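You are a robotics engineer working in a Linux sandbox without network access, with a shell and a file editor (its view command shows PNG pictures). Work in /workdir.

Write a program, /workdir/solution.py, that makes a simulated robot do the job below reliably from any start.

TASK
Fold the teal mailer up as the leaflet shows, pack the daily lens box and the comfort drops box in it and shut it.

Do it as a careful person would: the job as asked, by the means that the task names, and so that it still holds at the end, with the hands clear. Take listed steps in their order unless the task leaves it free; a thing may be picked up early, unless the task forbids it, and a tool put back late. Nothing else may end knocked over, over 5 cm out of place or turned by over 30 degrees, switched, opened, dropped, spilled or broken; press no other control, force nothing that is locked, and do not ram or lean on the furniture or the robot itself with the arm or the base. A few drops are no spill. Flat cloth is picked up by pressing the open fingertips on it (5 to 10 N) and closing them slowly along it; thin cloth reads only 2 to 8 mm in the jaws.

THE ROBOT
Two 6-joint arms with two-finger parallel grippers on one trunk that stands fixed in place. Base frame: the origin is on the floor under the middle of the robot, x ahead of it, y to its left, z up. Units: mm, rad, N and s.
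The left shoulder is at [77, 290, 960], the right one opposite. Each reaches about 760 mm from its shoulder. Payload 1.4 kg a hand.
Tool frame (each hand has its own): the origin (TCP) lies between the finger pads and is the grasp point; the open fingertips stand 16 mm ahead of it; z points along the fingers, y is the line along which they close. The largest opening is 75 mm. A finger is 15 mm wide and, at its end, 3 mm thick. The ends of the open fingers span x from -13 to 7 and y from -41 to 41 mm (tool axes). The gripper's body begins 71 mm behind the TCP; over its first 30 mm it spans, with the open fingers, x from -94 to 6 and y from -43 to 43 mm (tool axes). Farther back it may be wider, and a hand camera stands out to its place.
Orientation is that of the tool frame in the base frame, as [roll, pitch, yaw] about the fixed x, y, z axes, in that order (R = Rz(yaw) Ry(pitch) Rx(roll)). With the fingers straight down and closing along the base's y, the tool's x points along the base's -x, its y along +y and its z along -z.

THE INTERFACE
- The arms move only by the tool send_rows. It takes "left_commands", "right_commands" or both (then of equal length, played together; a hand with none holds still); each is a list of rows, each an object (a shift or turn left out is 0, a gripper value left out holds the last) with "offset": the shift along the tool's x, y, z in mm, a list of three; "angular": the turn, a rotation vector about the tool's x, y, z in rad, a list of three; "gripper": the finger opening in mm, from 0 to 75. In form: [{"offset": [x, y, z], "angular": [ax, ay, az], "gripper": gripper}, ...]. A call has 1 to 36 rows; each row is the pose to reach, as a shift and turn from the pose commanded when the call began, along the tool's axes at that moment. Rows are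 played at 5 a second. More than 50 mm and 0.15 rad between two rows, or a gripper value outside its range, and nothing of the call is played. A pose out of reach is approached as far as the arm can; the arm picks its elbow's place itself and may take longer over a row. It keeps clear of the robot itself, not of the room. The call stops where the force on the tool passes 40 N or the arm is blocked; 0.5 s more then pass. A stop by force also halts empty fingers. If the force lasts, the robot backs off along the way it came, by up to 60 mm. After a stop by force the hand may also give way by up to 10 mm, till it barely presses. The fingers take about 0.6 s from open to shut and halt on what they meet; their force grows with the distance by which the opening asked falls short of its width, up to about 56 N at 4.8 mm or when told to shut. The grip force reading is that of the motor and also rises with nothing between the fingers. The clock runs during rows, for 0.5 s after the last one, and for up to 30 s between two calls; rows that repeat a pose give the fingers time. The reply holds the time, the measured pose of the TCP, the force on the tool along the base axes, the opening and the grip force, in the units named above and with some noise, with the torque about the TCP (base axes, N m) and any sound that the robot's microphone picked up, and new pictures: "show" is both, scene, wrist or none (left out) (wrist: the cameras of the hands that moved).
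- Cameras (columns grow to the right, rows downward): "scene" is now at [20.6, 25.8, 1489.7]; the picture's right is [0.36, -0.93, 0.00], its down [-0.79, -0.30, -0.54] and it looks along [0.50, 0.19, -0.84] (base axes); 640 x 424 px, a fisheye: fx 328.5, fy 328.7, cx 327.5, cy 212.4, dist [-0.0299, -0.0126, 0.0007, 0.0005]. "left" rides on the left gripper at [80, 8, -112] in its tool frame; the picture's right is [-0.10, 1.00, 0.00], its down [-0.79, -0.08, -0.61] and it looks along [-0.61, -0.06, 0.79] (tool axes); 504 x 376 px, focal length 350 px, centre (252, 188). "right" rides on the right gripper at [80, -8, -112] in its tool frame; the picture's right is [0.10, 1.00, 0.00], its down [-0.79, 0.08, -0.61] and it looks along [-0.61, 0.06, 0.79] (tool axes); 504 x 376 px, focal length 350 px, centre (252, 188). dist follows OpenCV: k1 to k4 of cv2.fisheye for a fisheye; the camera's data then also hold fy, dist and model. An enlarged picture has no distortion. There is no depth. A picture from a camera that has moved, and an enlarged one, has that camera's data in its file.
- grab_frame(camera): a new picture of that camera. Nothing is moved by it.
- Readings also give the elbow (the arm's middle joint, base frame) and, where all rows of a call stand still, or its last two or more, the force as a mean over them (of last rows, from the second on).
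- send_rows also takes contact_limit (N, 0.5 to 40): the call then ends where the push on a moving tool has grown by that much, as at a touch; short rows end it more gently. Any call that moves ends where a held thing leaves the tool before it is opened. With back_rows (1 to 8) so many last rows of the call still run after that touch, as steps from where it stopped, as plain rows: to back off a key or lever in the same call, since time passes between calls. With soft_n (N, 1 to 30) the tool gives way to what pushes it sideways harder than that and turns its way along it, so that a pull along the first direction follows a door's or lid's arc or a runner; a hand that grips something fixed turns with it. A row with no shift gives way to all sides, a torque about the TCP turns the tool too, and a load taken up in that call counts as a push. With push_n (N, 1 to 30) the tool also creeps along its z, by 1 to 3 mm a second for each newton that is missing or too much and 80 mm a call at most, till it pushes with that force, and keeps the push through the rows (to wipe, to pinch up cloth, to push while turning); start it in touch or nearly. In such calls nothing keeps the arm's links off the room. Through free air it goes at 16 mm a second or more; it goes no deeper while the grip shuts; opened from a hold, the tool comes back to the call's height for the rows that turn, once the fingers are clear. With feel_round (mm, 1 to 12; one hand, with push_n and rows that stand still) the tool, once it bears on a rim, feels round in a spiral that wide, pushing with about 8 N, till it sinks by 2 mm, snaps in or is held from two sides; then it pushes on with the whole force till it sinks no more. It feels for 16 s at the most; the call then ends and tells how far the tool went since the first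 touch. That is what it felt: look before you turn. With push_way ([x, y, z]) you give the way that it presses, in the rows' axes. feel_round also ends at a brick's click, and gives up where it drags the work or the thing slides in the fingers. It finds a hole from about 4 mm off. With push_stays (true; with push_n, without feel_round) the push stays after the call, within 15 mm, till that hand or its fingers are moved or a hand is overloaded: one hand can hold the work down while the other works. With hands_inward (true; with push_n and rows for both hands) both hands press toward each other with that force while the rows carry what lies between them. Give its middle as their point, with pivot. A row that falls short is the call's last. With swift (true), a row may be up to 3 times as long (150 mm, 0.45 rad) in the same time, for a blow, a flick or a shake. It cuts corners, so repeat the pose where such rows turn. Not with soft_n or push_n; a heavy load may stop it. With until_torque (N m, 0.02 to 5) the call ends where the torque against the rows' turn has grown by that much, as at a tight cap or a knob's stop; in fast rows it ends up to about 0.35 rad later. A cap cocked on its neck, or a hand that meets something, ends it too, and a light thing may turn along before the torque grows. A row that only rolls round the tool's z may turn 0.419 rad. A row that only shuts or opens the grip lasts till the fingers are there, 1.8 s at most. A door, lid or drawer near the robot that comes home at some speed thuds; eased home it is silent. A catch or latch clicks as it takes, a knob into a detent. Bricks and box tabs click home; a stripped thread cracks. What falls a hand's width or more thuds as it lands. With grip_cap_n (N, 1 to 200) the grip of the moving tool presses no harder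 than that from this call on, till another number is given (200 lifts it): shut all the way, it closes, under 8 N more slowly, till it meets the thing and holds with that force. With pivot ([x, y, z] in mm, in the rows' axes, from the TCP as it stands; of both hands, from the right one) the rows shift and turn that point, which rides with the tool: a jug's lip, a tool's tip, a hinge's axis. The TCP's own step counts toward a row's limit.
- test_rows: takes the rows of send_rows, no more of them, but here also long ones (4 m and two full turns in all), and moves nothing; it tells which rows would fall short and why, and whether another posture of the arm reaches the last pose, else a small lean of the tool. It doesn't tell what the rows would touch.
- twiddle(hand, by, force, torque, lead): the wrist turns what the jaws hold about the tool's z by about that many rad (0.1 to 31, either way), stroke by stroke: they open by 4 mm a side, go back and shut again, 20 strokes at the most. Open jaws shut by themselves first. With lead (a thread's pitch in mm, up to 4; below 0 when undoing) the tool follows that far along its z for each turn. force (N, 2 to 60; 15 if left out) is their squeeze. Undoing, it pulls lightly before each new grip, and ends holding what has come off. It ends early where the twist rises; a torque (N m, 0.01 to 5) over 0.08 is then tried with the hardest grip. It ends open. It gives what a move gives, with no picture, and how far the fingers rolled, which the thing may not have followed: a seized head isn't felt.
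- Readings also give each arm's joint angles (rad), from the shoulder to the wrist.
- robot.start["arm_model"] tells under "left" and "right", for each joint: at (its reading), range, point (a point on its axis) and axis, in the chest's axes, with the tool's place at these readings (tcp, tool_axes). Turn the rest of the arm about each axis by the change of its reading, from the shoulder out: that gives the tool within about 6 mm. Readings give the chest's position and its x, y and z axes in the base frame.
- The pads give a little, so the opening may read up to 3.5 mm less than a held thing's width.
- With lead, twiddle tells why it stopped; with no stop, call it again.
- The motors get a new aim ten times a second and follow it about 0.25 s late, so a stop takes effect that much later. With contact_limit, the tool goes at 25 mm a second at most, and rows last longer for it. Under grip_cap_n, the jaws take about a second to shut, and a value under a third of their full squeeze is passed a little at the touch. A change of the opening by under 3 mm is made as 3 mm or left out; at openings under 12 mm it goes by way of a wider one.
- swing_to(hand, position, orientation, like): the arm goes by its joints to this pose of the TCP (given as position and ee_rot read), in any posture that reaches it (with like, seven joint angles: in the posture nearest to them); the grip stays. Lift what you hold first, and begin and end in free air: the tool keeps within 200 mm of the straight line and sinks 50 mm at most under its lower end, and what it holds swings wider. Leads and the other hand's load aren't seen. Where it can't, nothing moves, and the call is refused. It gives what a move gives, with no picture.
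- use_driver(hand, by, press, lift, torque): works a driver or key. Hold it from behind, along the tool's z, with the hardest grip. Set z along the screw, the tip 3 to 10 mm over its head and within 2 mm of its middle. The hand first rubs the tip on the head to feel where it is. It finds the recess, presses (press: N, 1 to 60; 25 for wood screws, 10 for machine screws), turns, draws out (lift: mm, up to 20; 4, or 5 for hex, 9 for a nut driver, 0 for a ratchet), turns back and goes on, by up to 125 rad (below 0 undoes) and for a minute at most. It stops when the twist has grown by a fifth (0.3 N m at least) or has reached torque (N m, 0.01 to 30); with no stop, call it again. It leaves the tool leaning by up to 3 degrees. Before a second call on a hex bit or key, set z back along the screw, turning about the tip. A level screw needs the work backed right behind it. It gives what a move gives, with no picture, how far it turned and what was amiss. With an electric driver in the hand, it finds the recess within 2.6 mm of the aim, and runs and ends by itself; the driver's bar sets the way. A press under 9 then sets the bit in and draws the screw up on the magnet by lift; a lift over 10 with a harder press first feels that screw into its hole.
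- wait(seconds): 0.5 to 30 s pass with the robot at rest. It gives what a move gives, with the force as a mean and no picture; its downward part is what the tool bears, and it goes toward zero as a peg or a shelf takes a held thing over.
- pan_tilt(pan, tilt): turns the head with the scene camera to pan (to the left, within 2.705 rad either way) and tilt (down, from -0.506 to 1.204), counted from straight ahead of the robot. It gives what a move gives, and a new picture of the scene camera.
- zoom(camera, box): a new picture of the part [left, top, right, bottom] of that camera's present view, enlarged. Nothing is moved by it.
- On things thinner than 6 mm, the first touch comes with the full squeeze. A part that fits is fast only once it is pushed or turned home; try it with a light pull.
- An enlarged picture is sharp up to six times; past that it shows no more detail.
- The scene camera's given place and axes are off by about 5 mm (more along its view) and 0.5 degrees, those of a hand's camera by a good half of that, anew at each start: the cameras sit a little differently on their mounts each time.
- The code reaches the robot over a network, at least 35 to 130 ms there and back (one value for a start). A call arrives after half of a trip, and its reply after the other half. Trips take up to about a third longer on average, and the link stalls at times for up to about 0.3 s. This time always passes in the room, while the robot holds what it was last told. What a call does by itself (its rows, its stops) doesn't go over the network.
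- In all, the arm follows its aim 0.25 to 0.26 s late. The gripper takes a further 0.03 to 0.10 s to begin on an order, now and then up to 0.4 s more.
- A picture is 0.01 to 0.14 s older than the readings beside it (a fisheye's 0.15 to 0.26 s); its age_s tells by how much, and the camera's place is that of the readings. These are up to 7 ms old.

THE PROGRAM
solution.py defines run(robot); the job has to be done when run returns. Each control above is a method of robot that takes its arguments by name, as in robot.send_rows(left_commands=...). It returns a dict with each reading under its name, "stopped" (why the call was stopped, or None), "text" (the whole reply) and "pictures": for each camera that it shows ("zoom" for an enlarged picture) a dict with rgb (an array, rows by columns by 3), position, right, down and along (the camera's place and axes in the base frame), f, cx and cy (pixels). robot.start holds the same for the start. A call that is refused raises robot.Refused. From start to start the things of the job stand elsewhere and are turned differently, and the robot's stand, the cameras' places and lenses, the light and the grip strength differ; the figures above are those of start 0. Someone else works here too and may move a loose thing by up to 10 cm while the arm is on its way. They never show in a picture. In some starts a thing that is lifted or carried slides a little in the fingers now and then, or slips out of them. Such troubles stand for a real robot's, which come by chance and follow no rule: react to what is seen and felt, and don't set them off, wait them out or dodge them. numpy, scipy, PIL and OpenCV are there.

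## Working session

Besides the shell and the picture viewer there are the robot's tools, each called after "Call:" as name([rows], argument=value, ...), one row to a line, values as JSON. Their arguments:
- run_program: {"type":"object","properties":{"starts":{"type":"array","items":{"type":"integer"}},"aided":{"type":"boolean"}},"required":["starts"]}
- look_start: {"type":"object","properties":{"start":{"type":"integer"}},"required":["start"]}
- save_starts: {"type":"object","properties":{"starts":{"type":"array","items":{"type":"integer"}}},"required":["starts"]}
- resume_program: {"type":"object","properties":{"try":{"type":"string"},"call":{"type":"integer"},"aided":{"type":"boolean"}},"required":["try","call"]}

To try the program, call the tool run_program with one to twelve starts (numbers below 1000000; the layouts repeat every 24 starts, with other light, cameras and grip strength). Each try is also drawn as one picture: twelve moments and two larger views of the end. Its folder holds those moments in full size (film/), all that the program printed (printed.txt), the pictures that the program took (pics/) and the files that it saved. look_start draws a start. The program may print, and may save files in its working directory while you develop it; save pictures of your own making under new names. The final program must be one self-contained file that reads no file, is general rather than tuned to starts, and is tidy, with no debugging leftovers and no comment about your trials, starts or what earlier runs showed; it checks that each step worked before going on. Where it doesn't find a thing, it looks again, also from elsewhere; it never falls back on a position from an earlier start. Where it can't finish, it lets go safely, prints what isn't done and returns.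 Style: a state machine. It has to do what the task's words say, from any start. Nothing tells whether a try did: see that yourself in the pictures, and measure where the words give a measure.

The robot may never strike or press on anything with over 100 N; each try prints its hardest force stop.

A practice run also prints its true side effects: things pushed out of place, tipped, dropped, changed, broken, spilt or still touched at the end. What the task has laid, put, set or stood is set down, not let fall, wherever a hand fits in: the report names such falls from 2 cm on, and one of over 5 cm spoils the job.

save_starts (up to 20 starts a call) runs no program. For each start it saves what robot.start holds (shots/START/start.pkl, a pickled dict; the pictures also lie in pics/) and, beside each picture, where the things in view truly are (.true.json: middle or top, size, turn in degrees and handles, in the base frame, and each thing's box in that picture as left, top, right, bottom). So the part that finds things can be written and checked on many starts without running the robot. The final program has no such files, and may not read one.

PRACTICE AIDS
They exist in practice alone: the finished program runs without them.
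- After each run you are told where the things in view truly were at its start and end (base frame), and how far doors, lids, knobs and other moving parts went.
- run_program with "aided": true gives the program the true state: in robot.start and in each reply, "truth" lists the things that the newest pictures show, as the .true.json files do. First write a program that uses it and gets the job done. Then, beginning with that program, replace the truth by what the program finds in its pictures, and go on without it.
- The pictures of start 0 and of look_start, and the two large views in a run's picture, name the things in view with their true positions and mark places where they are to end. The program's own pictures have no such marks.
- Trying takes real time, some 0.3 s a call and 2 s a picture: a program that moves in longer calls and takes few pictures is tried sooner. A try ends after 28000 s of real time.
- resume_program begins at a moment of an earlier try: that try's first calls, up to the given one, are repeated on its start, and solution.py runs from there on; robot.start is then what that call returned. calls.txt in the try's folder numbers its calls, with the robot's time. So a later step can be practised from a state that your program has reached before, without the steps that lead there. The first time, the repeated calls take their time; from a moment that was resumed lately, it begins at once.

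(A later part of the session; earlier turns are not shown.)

Call:
run_program(starts=[0,1,4,11], aided=true)

```text
start 0: the program ran to its end; ended at 163 s after 203 calls; force stops 0; side effects: none; picture: runs/052_start0/film.png
truly, at the start (base frame, mm): teal mailer middle [461.0, -58.0, 741.0], turned -86.0 degrees; daily lens box middle [450.0, 282.0, 750.0], turned 140.0 degrees; teal mailer inside top [465.0, -57.0, 743.0], turned -86.0 degrees; comfort drops box middle [468.0, -362.0, 749.0], turned -164.0 degrees; teal mailer left front ear middle [370.0, 45.0, 741.0], turned to -0.0 degrees (shut 90.0, open 0.0); teal mailer left inner wall middle [448.0, 131.0, 741.0], turned to 0.0 degrees (shut 90.0, open 0.0); teal mailer left wall top middle [450.0, 97.0, 741.0], turned to 0.0 degrees (shut 90.0, open 0.0); teal mailer left outer wall middle [453.0, 62.0, 741.0], turned to -0.0 degrees (shut 90.0, open 0.0); teal mailer front wall middle [376.0, -63.0, 741.0], turned to 0.0 degrees (shut 90.0, open 0.0); teal mailer left back ear middle [537.0, 56.0, 741.0], turned to 0.0 degrees (shut 90.0, open 0.0); mailing box middle [617.0, -518.0, 770.0], turned 155.0 degrees; teal mailer back wall middle [546.0, -52.0, 741.0], turned to -0.0 degrees (shut 90.0, open 0.0); teal mailer right front ear middle [384.0, -172.0, 741.0], turned to -0.0 degrees (shut 90.0, open 0.0); teal mailer left lid wing middle [623.0, 53.0, 741.0], turned to 0.0 degrees (shut 90.0, open 0.0); teal mailer right inner wall middle [473.0, -246.0, 741.0], turned to 0.0 degrees (shut 90.0, open 0.0); teal mailer right outer wall middle [469.0, -177.0, 741.0], turned to -0.0 degrees (shut 90.0, open 0.0)
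truly, at the end (base frame, mm): teal mailer middle [461.0, -58.0, 741.0], turned -86.0 degrees; daily lens box middle [450.0, 282.0, 750.0], turned 140.0 degrees; teal mailer inside top [465.0, -57.0, 743.0], turned -86.0 degrees; comfort drops box middle [468.0, -362.0, 749.0], turned -164.0 degrees; teal mailer right inner wall middle [473.0, -246.0, 741.0], turned to 0.0 degrees (shut 90.0, open 0.0); teal mailer right front ear middle [384.0, -172.0, 741.0], turned to -0.0 degrees (shut 90.0, open 0.0); teal mailer right wall top middle [471.0, -212.0, 741.0], turned to 0.0 degrees (shut 90.0, open 0.0); mailing box middle [617.0, -518.0, 770.0], turned 155.0 degrees; teal mailer right outer wall middle [469.0, -177.0, 741.0], turned to -0.0 degrees (shut 90.0, open 0.0); teal mailer left inner wall middle [448.0, 131.0, 741.0], turned to 0.0 degrees (shut 90.0, open 0.0); orange t-shirt middle [652.0, 387.0, 768.0], its own corners (two of the hem, then the upper outer ends) [[589.0, 405.0, 742.0], [618.0, 318.0, 742.0], [648.0, 291.0, 741.0], [608.0, 469.0, 741.0]], the middle of its top edge [752.0, 366.0, 742.0], 20% lying open
truly, parts that move: teal mailer left front ear turns from 90 (shut) to 0 (open) degrees: -0 at the start, -0 to -0 on the way, -0 at the end; teal mailer left inner wall turns from 90 (shut) to 0 (open) degrees: 0 at the start, 0 to 0 on the way, 0 at the end; teal mailer left wall top turns from 90 (shut) to 0 (open) degrees: 0 at the start, 0 to 0 on the way, 0 at the end; teal mailer left outer wall turns from 90 (shut) to 0 (open) degrees: -0 at the start, -0 to -0 on the way, -0 at the end; teal mailer front wall turns from 90 (shut) to 0 (open) degrees: 0 at the start, 0 to 0 on the way, 0 at the end; teal mailer left back ear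 turns from 90 (shut) to 0 (open) degrees: 0 at the start, 0 to 0 on the way, 0 at the end; teal mailer back wall turns from 90 (shut) to 0 (open) degrees: -0 at the start, -0 to -0 on the way, -0 at the end; teal mailer right front ear turns from 90 (shut) to 0 (open) degrees: -0 at the start, -0 to -0 on the way, -0 at the end
q 0.98 seen-true [-6.   2.7  1.5] -0.3
19 misfit 1.41 t 97.6
left [  8.6  -4.4  -5.5 -25.6  32.4  34. ] [  80.4    7.6 -110.5]
right [ -9.   -2.6  -6.8 -18.8 -16.2  26.5] [  75.9   -5.9 -109.6]
cal-true [4.7 0.3 0.1] -0.4
test left [[-0.3, 0.9, -1.9, 0.93], [-1.5, 1.2, -1.4, 0.99], [-1.8, -2.4, -0.5, 0.98]]
test right [[-0.6, -1.9, -3.2, 0.92], [-1.8, -0.2, -1.8, 0.99], [-1.3, 0.3, -1.0, 0.97]]

start 1: the program ran to its end; ended at 148 s after 195 calls; force stops 0; side effects: none; picture: runs/052_start1/film.png
truly, at the start (base frame, mm): teal mailer middle [483.0, -112.0, 741.0], turned -118.0 degrees; daily lens box middle [498.0, 208.0, 750.0], turned 85.0 degrees; teal mailer inside top [487.0, -114.0, 743.0], turned -118.0 degrees; comfort drops box middle [438.0, -487.0, 749.0], turned -11.0 degrees; teal mailer right front ear middle [358.0, -169.0, 741.0], turned to -0.0 degrees (shut 90.0, open 0.0); teal mailer right wall top middle [411.0, -249.0, 741.0], turned to 0.0 degrees (shut 90.0, open 0.0); teal mailer right inner wall middle [395.0, -279.0, 741.0], turned to 0.0 degrees (shut 90.0, open 0.0); teal mailer right outer wall middle [427.0, -218.0, 741.0], turned to -0.0 degrees (shut 90.0, open 0.0); teal mailer front wall middle [408.0, -72.0, 741.0], turned to 0.0 degrees (shut 90.0, open 0.0); teal mailer right back ear middle [507.0, -247.0, 741.0], turned to 0.0 degrees (shut 90.0, open 0.0); teal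 mailer back wall middle [559.0, -152.0, 741.0], turned to -0.0 degrees (shut 90.0, open 0.0); teal mailer right lid wing middle [586.0, -280.0, 741.0], turned to 0.0 degrees (shut 90.0, open 0.0); teal mailer left front ear middle [460.0, 23.0, 741.0], turned to -0.0 degrees (shut 90.0, open 0.0); teal mailer left outer wall middle [539.0, -6.0, 741.0], turned to -0.0 degrees (shut 90.0, open 0.0); teal mailer lid middle [633.0, -191.0, 741.0], turned to -0.0 degrees (shut 90.0, open 0.0); orange t-shirt middle [652.0, 337.0, 768.0], its own corners (two of the hem, then the upper outer ends) [[589.0, 355.0, 742.0], [618.0, 268.0, 742.0], [648.0, 241.0, 741.0], [608.0, 419.0, 741.0]], the middle of its top edge [752.0, 316.0, 742.0], 20% lying open
truly, at the end (base frame, mm): teal mailer middle [483.0, -112.0, 741.0], turned -118.0 degrees; daily lens box middle [498.0, 208.0, 750.0], turned 85.0 degrees; teal mailer inside top [487.0, -114.0, 743.0], turned -118.0 degrees; comfort drops box middle [438.0, -487.0, 749.0], turned -11.0 degrees; teal mailer right inner wall middle [395.0, -279.0, 741.0], turned to 0.0 degrees (shut 90.0, open 0.0); teal mailer right wall top middle [411.0, -249.0, 741.0], turned to 0.0 degrees (shut 90.0, open 0.0); teal mailer right outer wall middle [427.0, -218.0, 741.0], turned to -0.0 degrees (shut 90.0, open 0.0); teal mailer right front ear middle [358.0, -169.0, 741.0], turned to -0.0 degrees (shut 90.0, open 0.0); teal mailer right back ear middle [507.0, -247.0, 741.0], turned to 0.0 degrees (shut 90.0, open 0.0); teal mailer right lid wing middle [586.0, -280.0, 741.0], turned to 0.0 degrees (shut 90.0, open 0.0); orange t-shirt middle [652.0, 337.0, 768.0], its own corners (two of the hem, then the upper outer ends) [[589.0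, 355.0, 742.0], [618.0, 268.0, 742.0], [648.0, 241.0, 741.0], [608.0, 419.0, 741.0]], the middle of its top edge [752.0, 316.0, 742.0], 20% lying open
truly, parts that move: teal mailer right front ear turns from 90 (shut) to 0 (open) degrees: -0 at the start, -0 to -0 on the way, -0 at the end; teal mailer right wall top turns from 90 (shut) to 0 (open) degrees: 0 at the start, 0 to 0 on the way, 0 at the end; teal mailer right inner wall turns from 90 (shut) to 0 (open) degrees: 0 at the start, 0 to 0 on the way, 0 at the end; teal mailer right outer wall turns from 90 (shut) to 0 (open) degrees: -0 at the start, -0 to -0 on the way, -0 at the end; teal mailer front wall turns from 90 (shut) to 0 (open) degrees: 0 at the start, 0 to 0 on the way, 0 at the end; teal mailer right back ear turns from 90 (shut) to 0 (open) degrees: 0 at the start, 0 to 0 on the way, 0 at the end; teal mailer back wall turns from 90 (shut) to 0 (open) degrees: -0 at the start, -0 to -0 on the way, -0 at the end; teal mailer right lid wing turns from 90 (shut) to 0 (open) degrees: 0 at the start, 0 to 0 on the way, 0 at the end
q 0.98 seen-true [-1.8 -3.3  5.8] 0.2
20 misfit 1.28 t 90.1
left [  0.6   3.  -10.8   6.5 -17.7  39.5] [  80.2    6.9 -111.6]
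right [ -3.9  -9.8  -0.6  18.8  20.1 -17.7] [  78.8   -8.3 -110.4]
cal-true [-4.  -5.3 -0.1] -0.1
test left [[-0.2, 1.4, -1.3, 0.98]]
test right [[-1.1, -1.2, -0.1, 0.94], [-1.4, -2.4, 1.0, 0.99], [-1.2, 0.2, -0.6, 0.97]]

start 4: the program ran to its end; ended at 166 s after 211 calls; force stops 0; side effects: none; picture: runs/052_start4/film.png
truly, at the start (base frame, mm): teal mailer middle [429.0, -5.0, 741.0], turned -88.0 degrees; daily lens box middle [433.0, 316.0, 750.0], turned 20.0 degrees; teal mailer inside top [433.0, -5.0, 743.0], turned -88.0 degrees; comfort drops box middle [380.0, -301.0, 749.0], turned 22.0 degrees; teal mailer left front ear middle [342.0, 101.0, 741.0], turned to -0.0 degrees (shut 90.0, open 0.0); teal mailer left wall top middle [425.0, 149.0, 741.0], turned to 0.0 degrees (shut 90.0, open 0.0); teal mailer left outer wall middle [426.0, 114.0, 741.0], turned to -0.0 degrees (shut 90.0, open 0.0); teal mailer left inner wall middle [424.0, 184.0, 741.0], turned to 0.0 degrees (shut 90.0, open 0.0); teal mailer front wall middle [344.0, -8.0, 741.0], turned to 0.0 degrees (shut 90.0, open 0.0); teal mailer right front ear middle [348.0, -117.0, 741.0], turned to -0.0 degrees (shut 90.0, open 0.0); teal mailer right outer wall middle [432.0, -125.0, 741.0], turned to -0.0 degrees (shut 90.0, open 0.0); teal mailer right wall top middle [433.0, -160.0, 741.0], turned to 0.0 degrees (shut 90.0, open 0.0); teal mailer right inner wall middle [434.0, -195.0, 741.0], turned to 0.0 degrees (shut 90.0, open 0.0); teal mailer left back ear middle [510.0, 106.0, 741.0], turned to 0.0 degrees (shut 90.0, open 0.0); teal mailer back wall middle [515.0, -3.0, 741.0], turned to -0.0 degrees (shut 90.0, open 0.0); teal mailer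 right back ear middle [516.0, -112.0, 741.0], turned to 0.0 degrees (shut 90.0, open 0.0)
truly, at the end (base frame, mm): teal mailer middle [429.0, -5.0, 741.0], turned -88.0 degrees; daily lens box middle [433.0, 316.0, 750.0], turned 20.0 degrees; teal mailer inside top [433.0, -5.0, 743.0], turned -88.0 degrees; comfort drops box middle [380.0, -301.0, 749.0], turned 22.0 degrees; teal mailer right inner wall middle [434.0, -195.0, 741.0], turned to 0.0 degrees (shut 90.0, open 0.0); orange t-shirt middle [602.0, 437.0, 768.0], its own corners (two of the hem, then the upper outer ends) [[539.0, 455.0, 742.0], [567.0, 368.0, 742.0], [598.0, 341.0, 741.0], [558.0, 519.0, 741.0]], the middle of its top edge [701.0, 416.0, 742.0], 20% lying open; teal mailer left inner wall middle [424.0, 184.0, 741.0], turned to 0.0 degrees (shut 90.0, open 0.0); teal mailer right wall top middle [433.0, -160.0, 741.0], turned to 0.0 degrees (shut 90.0, open 0.0); teal mailer left wall top middle [425.0, 149.0, 741.0], turned to 0.0 degrees (shut 90.0, open 0.0); teal mailer right front ear middle [348.0, -117.0, 741.0], turned to -0.0 degrees (shut 90.0, open 0.0); teal mailer left front ear middle [342.0, 101.0, 741.0], turned to -0.0 degrees (shut 90.0, open 0.0); teal mailer right outer wall middle [432.0, -125.0, 741.0], turned to -0.0 degrees (shut 90.0, open 0.0); teal mailer left outer wall middle [426.0, 114.0, 741.0], turned to -0.0 degrees (shut 90.0, open 0.0)
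truly, parts that move: teal mailer left front ear turns from 90 (shut) to 0 (open) degrees: -0 at the start, -0 to -0 on the way, -0 at the end; teal mailer left wall top turns from 90 (shut) to 0 (open) degrees: 0 at the start, 0 to 0 on the way, 0 at the end; teal mailer left outer wall turns from 90 (shut) to 0 (open) degrees: -0 at the start, -0 to -0 on the way, -0 at the end; teal mailer left inner wall turns from 90 (shut) to 0 (open) degrees: 0 at the start, 0 to 0 on the way, 0 at the end; teal mailer front wall turns from 90 (shut) to 0 (open) degrees: 0 at the start, 0 to 0 on the way, 0 at the end; teal mailer right front ear turns from 90 (shut) to 0 (open) degrees: -0 at the start, -0 to -0 on the way, -0 at the end; teal mailer right outer wall turns from 90 (shut) to 0 (open) degrees: -0 at the start, -0 to -0 on the way, -0 at the end; teal mailer right wall top turns from 90 (shut) to 0 (open) degrees: 0 at the start, 0 to 0 on the way, 0 at the end
q 0.96 seen-true [ 1.3 -1.1  6.8] -0.1
19 misfit 1.76 t 97.8
left [ -5.3   2.2 -14.7   3.9  -5.5  38.4] [  78.8    5.3 -103.3]
right [-4.5 -0.5 -9.2 -0.8  9.8 24.2] [  76.    -8.7 -107.2]
cal-true [ 2.  -1.6 -0. ] -0.5
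test left [[-1.1, 0.8, -1.5, 0.95], [-1.4, 1.0, -1.5, 0.97], [-2.1, -2.5, -0.7, 0.98]]
test right [[-0.2, -1.3, -2.8, 0.93], [-1.6, -2.4, -1.2, 0.97], [-1.1, 0.6, -1.3, 0.95]]

start 11: the program ran to its end; ended at 166 s after 215 calls; force stops 0; side effects: none; picture: runs/052_start11/film.png
truly, at the start (base frame, mm): teal mailer middle [413.0, 138.0, 741.0], turned -85.0 degrees; daily lens box middle [445.0, 401.0, 750.0], turned 125.0 degrees; teal mailer inside top [417.0, 139.0, 743.0], turned -85.0 degrees; comfort drops box middle [424.0, -233.0, 749.0], turned -119.0 degrees; teal mailer right front ear middle [339.0, 22.0, 741.0], turned to -0.0 degrees (shut 90.0, open 0.0); teal mailer right inner wall middle [430.0, -50.0, 741.0], turned to 0.0 degrees (shut 90.0, open 0.0); teal mailer right wall top middle [427.0, -16.0, 741.0], turned to 0.0 degrees (shut 90.0, open 0.0); teal mailer right outer wall middle [424.0, 19.0, 741.0], turned to -0.0 degrees (shut 90.0, open 0.0); teal mailer front wall middle [328.0, 131.0, 741.0], turned to 0.0 degrees (shut 90.0, open 0.0); teal mailer right back ear middle [506.0, 37.0, 741.0], turned to 0.0 degrees (shut 90.0, open 0.0); teal mailer left inner wall middle [396.0, 327.0, 741.0], turned to 0.0 degrees (shut 90.0, open 0.0); teal mailer left front ear middle [320.0, 239.0, 741.0], turned to -0.0 degrees (shut 90.0, open 0.0); teal mailer left wall top middle [399.0, 292.0, 741.0], turned to 0.0 degrees (shut 90.0, open 0.0); teal mailer back wall middle [498.0, 146.0, 741.0], turned to -0.0 degrees (shut 90.0, open 0.0); teal mailer left outer wall middle [402.0, 258.0, 741.0], turned to -0.0 degrees (shut 90.0, open 0.0); teal mailer right lid wing middle [591.0, 53.0, 741.0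], turned to 0.0 degrees (shut 90.0, open 0.0)
truly, at the end (base frame, mm): teal mailer middle [413.0, 138.0, 741.0], turned -85.0 degrees; daily lens box middle [445.0, 401.0, 750.0], turned 125.0 degrees; teal mailer inside top [417.0, 139.0, 743.0], turned -85.0 degrees; comfort drops box middle [424.0, -233.0, 749.0], turned -119.0 degrees; teal mailer left inner wall middle [396.0, 327.0, 741.0], turned to 0.0 degrees (shut 90.0, open 0.0); teal mailer left wall top middle [399.0, 292.0, 741.0], turned to 0.0 degrees (shut 90.0, open 0.0); teal mailer left front ear middle [320.0, 239.0, 741.0], turned to -0.0 degrees (shut 90.0, open 0.0); teal mailer left outer wall middle [402.0, 258.0, 741.0], turned to -0.0 degrees (shut 90.0, open 0.0); teal mailer left back ear middle [487.0, 254.0, 741.0], turned to 0.0 degrees (shut 90.0, open 0.0); orange t-shirt middle [602.0, 537.0, 768.0], its own corners (two of the hem, then the upper outer ends) [[539.0, 555.0, 742.0], [567.0, 468.0, 742.0], [598.0, 441.0, 741.0], [558.0, 619.0, 741.0]], the middle of its top edge [701.0, 516.0, 742.0], 20% lying open; teal mailer front wall middle [328.0, 131.0, 741.0], turned to 0.0 degrees (shut 90.0, open 0.0); teal mailer left lid wing middle [573.0, 253.0, 741.0], turned to 0.0 degrees (shut 90.0, open 0.0); teal mailer back wall middle [498.0, 146.0, 741.0], turned to -0.0 degrees (shut 90.0, open 0.0); mailing box middle [644.0, -346.0, 770.0], turned 11.0 degrees
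truly, parts that move: teal mailer right front ear turns from 90 (shut) to 0 (open) degrees: -0 at the start, -0 to -0 on the way, -0 at the end; teal mailer right inner wall turns from 90 (shut) to 0 (open) degrees: 0 at the start, 0 to 0 on the way, 0 at the end; teal mailer right wall top turns from 90 (shut) to 0 (open) degrees: 0 at the start, 0 to 0 on the way, 0 at the end; teal mailer right outer wall turns from 90 (shut) to 0 (open) degrees: -0 at the start, -0 to -0 on the way, -0 at the end; teal mailer front wall turns from 90 (shut) to 0 (open) degrees: 0 at the start, 0 to 0 on the way, 0 at the end; teal mailer right back ear turns from 90 (shut) to 0 (open) degrees: 0 at the start, 0 to 0 on the way, 0 at the end; teal mailer left inner wall turns from 90 (shut) to 0 (open) degrees: 0 at the start, 0 to 0 on the way, 0 at the end; teal mailer left front ear turns from 90 (shut) to 0 (open) degrees: -0 at the start, -0 to -0 on the way, -0 at the end
q 0.99 seen-true [-0.2 -6.6  5.6] -0.3
19 misfit 1.29 t 93.3
left [-14.1 -14.4   9.2   0.8  10.3 -57. ] [  78.1    7.  -109.2]
right [ 10.5   2.6 -18.5 -22.4 -24.9 -24.6] [  79.9  -10.5 -111.7]
cal-true [-0.9  8.1  0.1] 1.0
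test left [[-0.3, 3.2, -0.4, 0.97], [0.1, 2.9, 0.2, 0.98], [-0.9, -1.0, 0.4, 0.99]]
test right [[1.0, -1.6, -1.6, 0.96], [0.6, -1.0, -1.5, 1.0], [-0.6, 1.9, -0.3, 0.98]]
```

```bash
cd /workdir; wc -l src/*.py dev/*.py; cat src/00_head.py src/10_arm.py
```

```text
   126 src/00_head.py
   114 src/10_arm.py
    76 src/20_blank.py
   297 src/30_rig.py
   186 src/40_vision.py
    97 src/50_eyes.py
   359 src/60_job.py
   144 src/62_close.py
    90 dev/aid.py
    90 dev/aid_old.py
     5 dev/at.py
    14 dev/cl.py
    57 dev/core.py
    17 dev/e1.py
    25 dev/e10.py
    28 dev/e2.py
    23 dev/e3.py
    25 dev/e4.py
    17 dev/e5.py
    27 dev/e6.py
    29 dev/e7.py
    31 dev/e8.py
    22 dev/e9.py
    31 dev/exp_common.py
   106 dev/geo.py
    42 dev/kin.py
    85 dev/lib0.py
    15 dev/load.py
    38 dev/mock.py
    10 dev/sh.py
    16 dev/t10.py
    14 dev/t11.py
    14 dev/t12.py
    36 dev/t13.py
     7 dev/t14.py
     5 dev/t15.py
    29 dev/t16.py
     7 dev/t2.py
    18 dev/t20.py
    15 dev/t21.py
    13 dev/t22.py
    12 dev/t23.py
    19 dev/t24.py
    14 dev/t25.py
    28 dev/t26.py
    13 dev/t27.py
    15 dev/t28.py
    19 dev/t29.py
     6 dev/t3.py
    14 dev/t30.py
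    11 dev/t31.py
    15 dev/t4.py
    26 dev/t5.py
     8 dev/t6.py
    42 dev/t7.py
    12 dev/t8.py
    11 dev/t9.py
    10 dev/t_kin.py
    13 dev/v1.py
     7 dev/v2.py
    12 dev/v3.py
     8 dev/v4.py
    32 dev/v5.py
     1 dev/v6.py
    18 dev/v7.py
    43 dev/v8.py
    27 dev/v9.py
    49 dev/vis0.py
    39 dev/w_survey.py
     5 dev/work.py
  2929 total
"""Folds the teal mailer, packs the lens box and the drops box in it and shuts it.

Units are mm, N and s; the angles of creases and of leaning tools are in degrees.
The mailer's own frame has its origin on the table under the middle of its base,
u toward the lid, v to the left and z up.
"""
from collections import namedtuple
from itertools import product as combinations

import cv2
import numpy as np
from scipy.optimize import least_squares
from scipy.spatial.transform import Rotation

X, Y, Z = np.eye(3)
MIRROR = np.diag([1.0, -1.0, 1.0])
TABLE = 740.0


class Trouble(Exception):
    """A step could not be carried out as planned."""


# ---------------------------------------------------------------- geometry

def unit(v):
    return np.asarray(v, float) / np.linalg.norm(v)


def cross(a, b):
    return np.array([a[1] * b[2] - a[2] * b[1], a[2] * b[0] - a[0] * b[2], a[0] * b[1] - a[1] * b[0]])


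def sind(degrees):
    return np.sin(np.radians(degrees))


def cosd(degrees):
    return np.cos(np.radians(degrees))


def rotation(vector):
    return cv2.Rodrigues(np.asarray(vector, float))[0]


def rotation_vector(matrix):
    return Rotation.from_matrix(matrix).as_rotvec()


def turn(axis, degrees):
    return rotation(np.asarray(axis, float) * np.radians(degrees))


def pointing(fingers, closing):
    """Tool axes with the fingers along one direction, closing as nearly as can be along another."""
    z = unit(fingers)
    y = unit(closing - z * (z @ closing))
    return np.column_stack([cross(y, z), y, z])


def leaning(toward, tilt, camera):
    """Tool axes for fingers that point down, tilted toward one bearing, with the camera at another."""
    return turn([sind(toward), -cosd(toward), 0], tilt) @ turn(Z, camera) @ np.diag([1.0, -1.0, -1.0])


def steps(start, end, step):
    return np.linspace(start, end, int(np.ceil(abs(end - start) / step)) + 1)


def pairs(items):
    return zip(items, items[1:])


def between(start, end, step):
    """Tuples of numbers from start to end, none of which changes by more than a step at a time."""
    return np.linspace(start, end, int(np.abs(np.subtract(end, start)).max() / step) + 2)


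class Pose(namedtuple('Pose', 'p R')):
    """A place and its axes."""

    def at(self, *point):
        return self.p + self.R @ np.ravel(point)

    def map(self, points):
        return self.p + points @ self.R.T

    def local(self, points):
        return (points - self.p) @ self.R

    def then(self, other):
        return Pose(self.at(other.p), self.R @ other.R)

    def inverted(self):
        return Pose(-self.p @ self.R, self.R.T)

    def shifted(self, by):
        return Pose(self.p + by, self.R)

    def toward(self, other, share):
        swing = rotation_vector(self.R.T @ other.R)
        return Pose(self.p + share * (other.p - self.p), self.R @ rotation(share * swing))

    def gap(self, other):
        """Distance in mm and angle in rad to another pose."""
        return np.linalg.norm(other.p - self.p), np.linalg.norm(rotation_vector(self.R.T @ other.R))

    def mirrored(self, side):
        return self if side > 0 else Pose(MIRROR @ self.p, MIRROR @ self.R @ MIRROR)


ORIGIN = Pose(np.zeros(3), np.eye(3))


def on_table(x, y, yaw):
    return Pose(np.array([x, y, TABLE]), turn(Z, yaw))


def yaw_of(pose):
    return np.degrees(np.arctan2(pose.R[1, 0], pose.R[0, 0]))


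def levelled(pose):
    return on_table(*pose.p[:2], yaw_of(pose))


# ---------------------------------------------------------------- arms

JOINT_LOW = np.array([-2.583, -1.535, 0.3, -1.535, 0.035, -2.059])
JOINT_HIGH = np.array([3.019, 2.059, 3.054, 1.535, 3.106, 2.059])
ARM_BASE = np.array([60.0, -300.0, 960.0])
UPPER_ARM, FOREARM, FOREARM_BEND, WRIST_LINK = 264.0, 252.24, 0.2402, 74.0
WRIST_IN_TOOL = np.array([-44.0, 0.0, -166.3])
STIFFNESS = np.array([300.0, 300.0, 300.0, 14.0, 10.0, 10.0])       # N m per rad
FRICTION_LAG = np.array([1.0, 4.5, 2.5, 10.0, 11.0, 10.0]) / 1000   # rad
GEAR_SAG = np.array([0.0, -0.6, -2.0, -8.0, -5.0, 0.0]) / 1000      # rad per N m of weight borne
LINK_WEIGHTS = np.array([6.9, 11.8, 9.5, 3.9, 5.9])
TIP = np.array([1.5, 0.0, 16.0])

# Capsules round the hand (link 0), wrist (1) and forearm (2): link, two ends, radius.
CAPSULES = np.array([
    (0, -5, 0, 5, -70, 0, -58, 8), (0, -5, 28, -85, -80, 28, -85, 17), (0, -5, -28, -85, -80, -28, -85, 17),
    (0, -44, 0, -100, -44, 0, -160, 34), (0, -20, -4, -122, 85, -8, -120, 8), (0, 86, -8, -120, 88, -8, -120, 17),
    (1, 0, 0, 0, -55, 0, 0, 41), (1, -30, 0, -20, 0, 0, -74, 39), (1, 0, -15, -74, 0, 15, -74, 41),
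    (2, 0, 0, 0, 0, 0, -200, 43)], float)
FINGER_BALLS = np.array([(1.5, 1, 13, 5), (-2, 2, 2, 8), (-5, 3, -12, 11), (-3, 5, -30, 11), (-24, 5, -30, 12),
                         (-3, 8, -52, 12), (-28, 8, -52, 13), (-55, 8, -52, 13)], float)


def right_arm(q):
    """Shoulder, elbow, both wrist joints, tool pose and the joints' axes of the right arm."""
    out = np.array([np.cos(q[0]), np.sin(q[0]), 0.0])
    across = cross(Z, out)
    upper, fore, link = (out * np.sin(a) + Z * np.cos(a) for a in (q[1], q[1] + q[2] - FOREARM_BEND, q[1:4].sum()))
    points = ARM_BASE + np.cumsum([20 * out, UPPER_ARM * upper, FOREARM * fore, WRIST_LINK * link], axis=0)
    normal = cross(across, link)
    z = np.cos(q[4]) * across + np.sin(q[4]) * link
    x = np.cos(q[5]) * normal + np.sin(q[5]) * cross(z, normal)
    axes = np.column_stack([x, cross(z, x), z])
    return points, Pose(points[3] - axes @ WRIST_IN_TOOL, axes), np.array([Z, across, across, across, normal, z])


def forward(side, q):
    return right_arm(q)[1].mirrored(-side)


def inverse(side, pose):
    """Joint angles for a tool pose, or None where it is out of reach."""
    pose = pose.mirrored(-side)
    wrist = pose.at(WRIST_IN_TOOL) - ARM_BASE
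    bearing = np.arctan2(wrist[1], wrist[0])
    out = np.array([np.cos(bearing), np.sin(bearing), 0.0])
    across, z = cross(Z, out), pose.R[:, 2]
    link = unit(z - (z @ across) * across)
    normal = cross(across, link)
    joint = wrist - WRIST_LINK * link - 20 * out
    fold = (joint @ joint - UPPER_ARM ** 2 - FOREARM ** 2) / (2 * UPPER_ARM * FOREARM)
    if abs(fold) > 1:
        return None
    shoulder = np.arctan2(joint @ out, joint[2]) - np.arctan2(FOREARM * np.sqrt(1 - fold ** 2), UPPER_ARM + FOREARM * fold)
    elbow = np.arccos(fold) + FOREARM_BEND
    pitch = (np.arctan2(link @ out, link[2]) - shoulder - elbow + np.pi) % (2 * np.pi) - np.pi
    q = np.array([bearing, shoulder, elbow, pitch, np.arccos(np.clip(z @ across, -1, 1)),
                  np.arctan2(-pose.R[:, 1] @ normal, pose.R[:, 0] @ normal)])
    return q if (q > JOINT_LOW).all() and (q < JOINT_HIGH).all() else None


def joint_margin(side, pose):
    """How far the joints are from their limits in a pose."""
    q = inverse(side, pose)
    return -1.0 if q is None else min((q - JOINT_LOW).min(), (JOINT_HIGH - q).min())


def joint_torques(q, forces):
    """Torques in N m that right-arm forces [(last joint, point, force), ...] put on the joints."""
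    points, _, axes = right_arm(q)
    origins = np.array([ARM_BASE, *points, points[3]])
    torques = np.zeros(6)
    for last, point, force in forces:
        torques[:last] += (np.cross(point - origins, force) * axes).sum(1)[:last] / 1000
    return torques


def sag(q):
    """How far the links hang beyond what the motors read."""
    points, tool, _ = right_arm(q)
    places = [*points, tool.at(-40, 0, -90)]
    return -GEAR_SAG * joint_torques(q, [(min(i + 1, 5), p, -Z * w) for i, (p, w) in enumerate(zip(places, LINK_WEIGHTS))])


def arm_balls(side, q, grip):
    """Centres and radii of balls that cover fingers, hand, wrist and forearm."""
    points, tool, axes = right_arm(q)
    links = [tool]
    for a, b in ((points[2], points[3]), (points[1], points[2])):
        links.append(Pose(b, pointing(b - a, axes[1])))
    share = np.linspace(0, 1, 6)[:, None]
    centres = [links[int(c[0])].map(c[1:4] * (1 - share) + c[4:7] * share) for c in CAPSULES]
    for finger in (1, -1):
        centres.append(tool.map((FINGER_BALLS[:, :3] + Y * grip / 2) * [1, finger, 1]))
    radii = np.concatenate([np.repeat(CAPSULES[:, 7], 6), FINGER_BALLS[:, 3], FINGER_BALLS[:, 3]])
    return np.vstack(centres) * [1, -side, 1], radii


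def tip_corner(axes, way, grip=0.0):
    """The corner of the fingertips that lies farthest along a direction, in tool axes."""
    corners = np.array([(x, y * (grip / 2 + 2.5), 16.0) for x in (-4, 7) for y in (1, -1)])
    return corners[np.argmax(corners @ axes.T @ way)]


def placing(point, axes, tool_point=TIP):
    """The tool pose with these axes that has one of its points at the given place."""
    return Pose(point - axes @ np.asarray(tool_point, float), axes)


def touching(point, axes, way, grip=0.0):
    """The tool pose whose foremost fingertip corner along a direction is at the given place."""
    return placing(point, axes, tip_corner(axes, way, grip))
```

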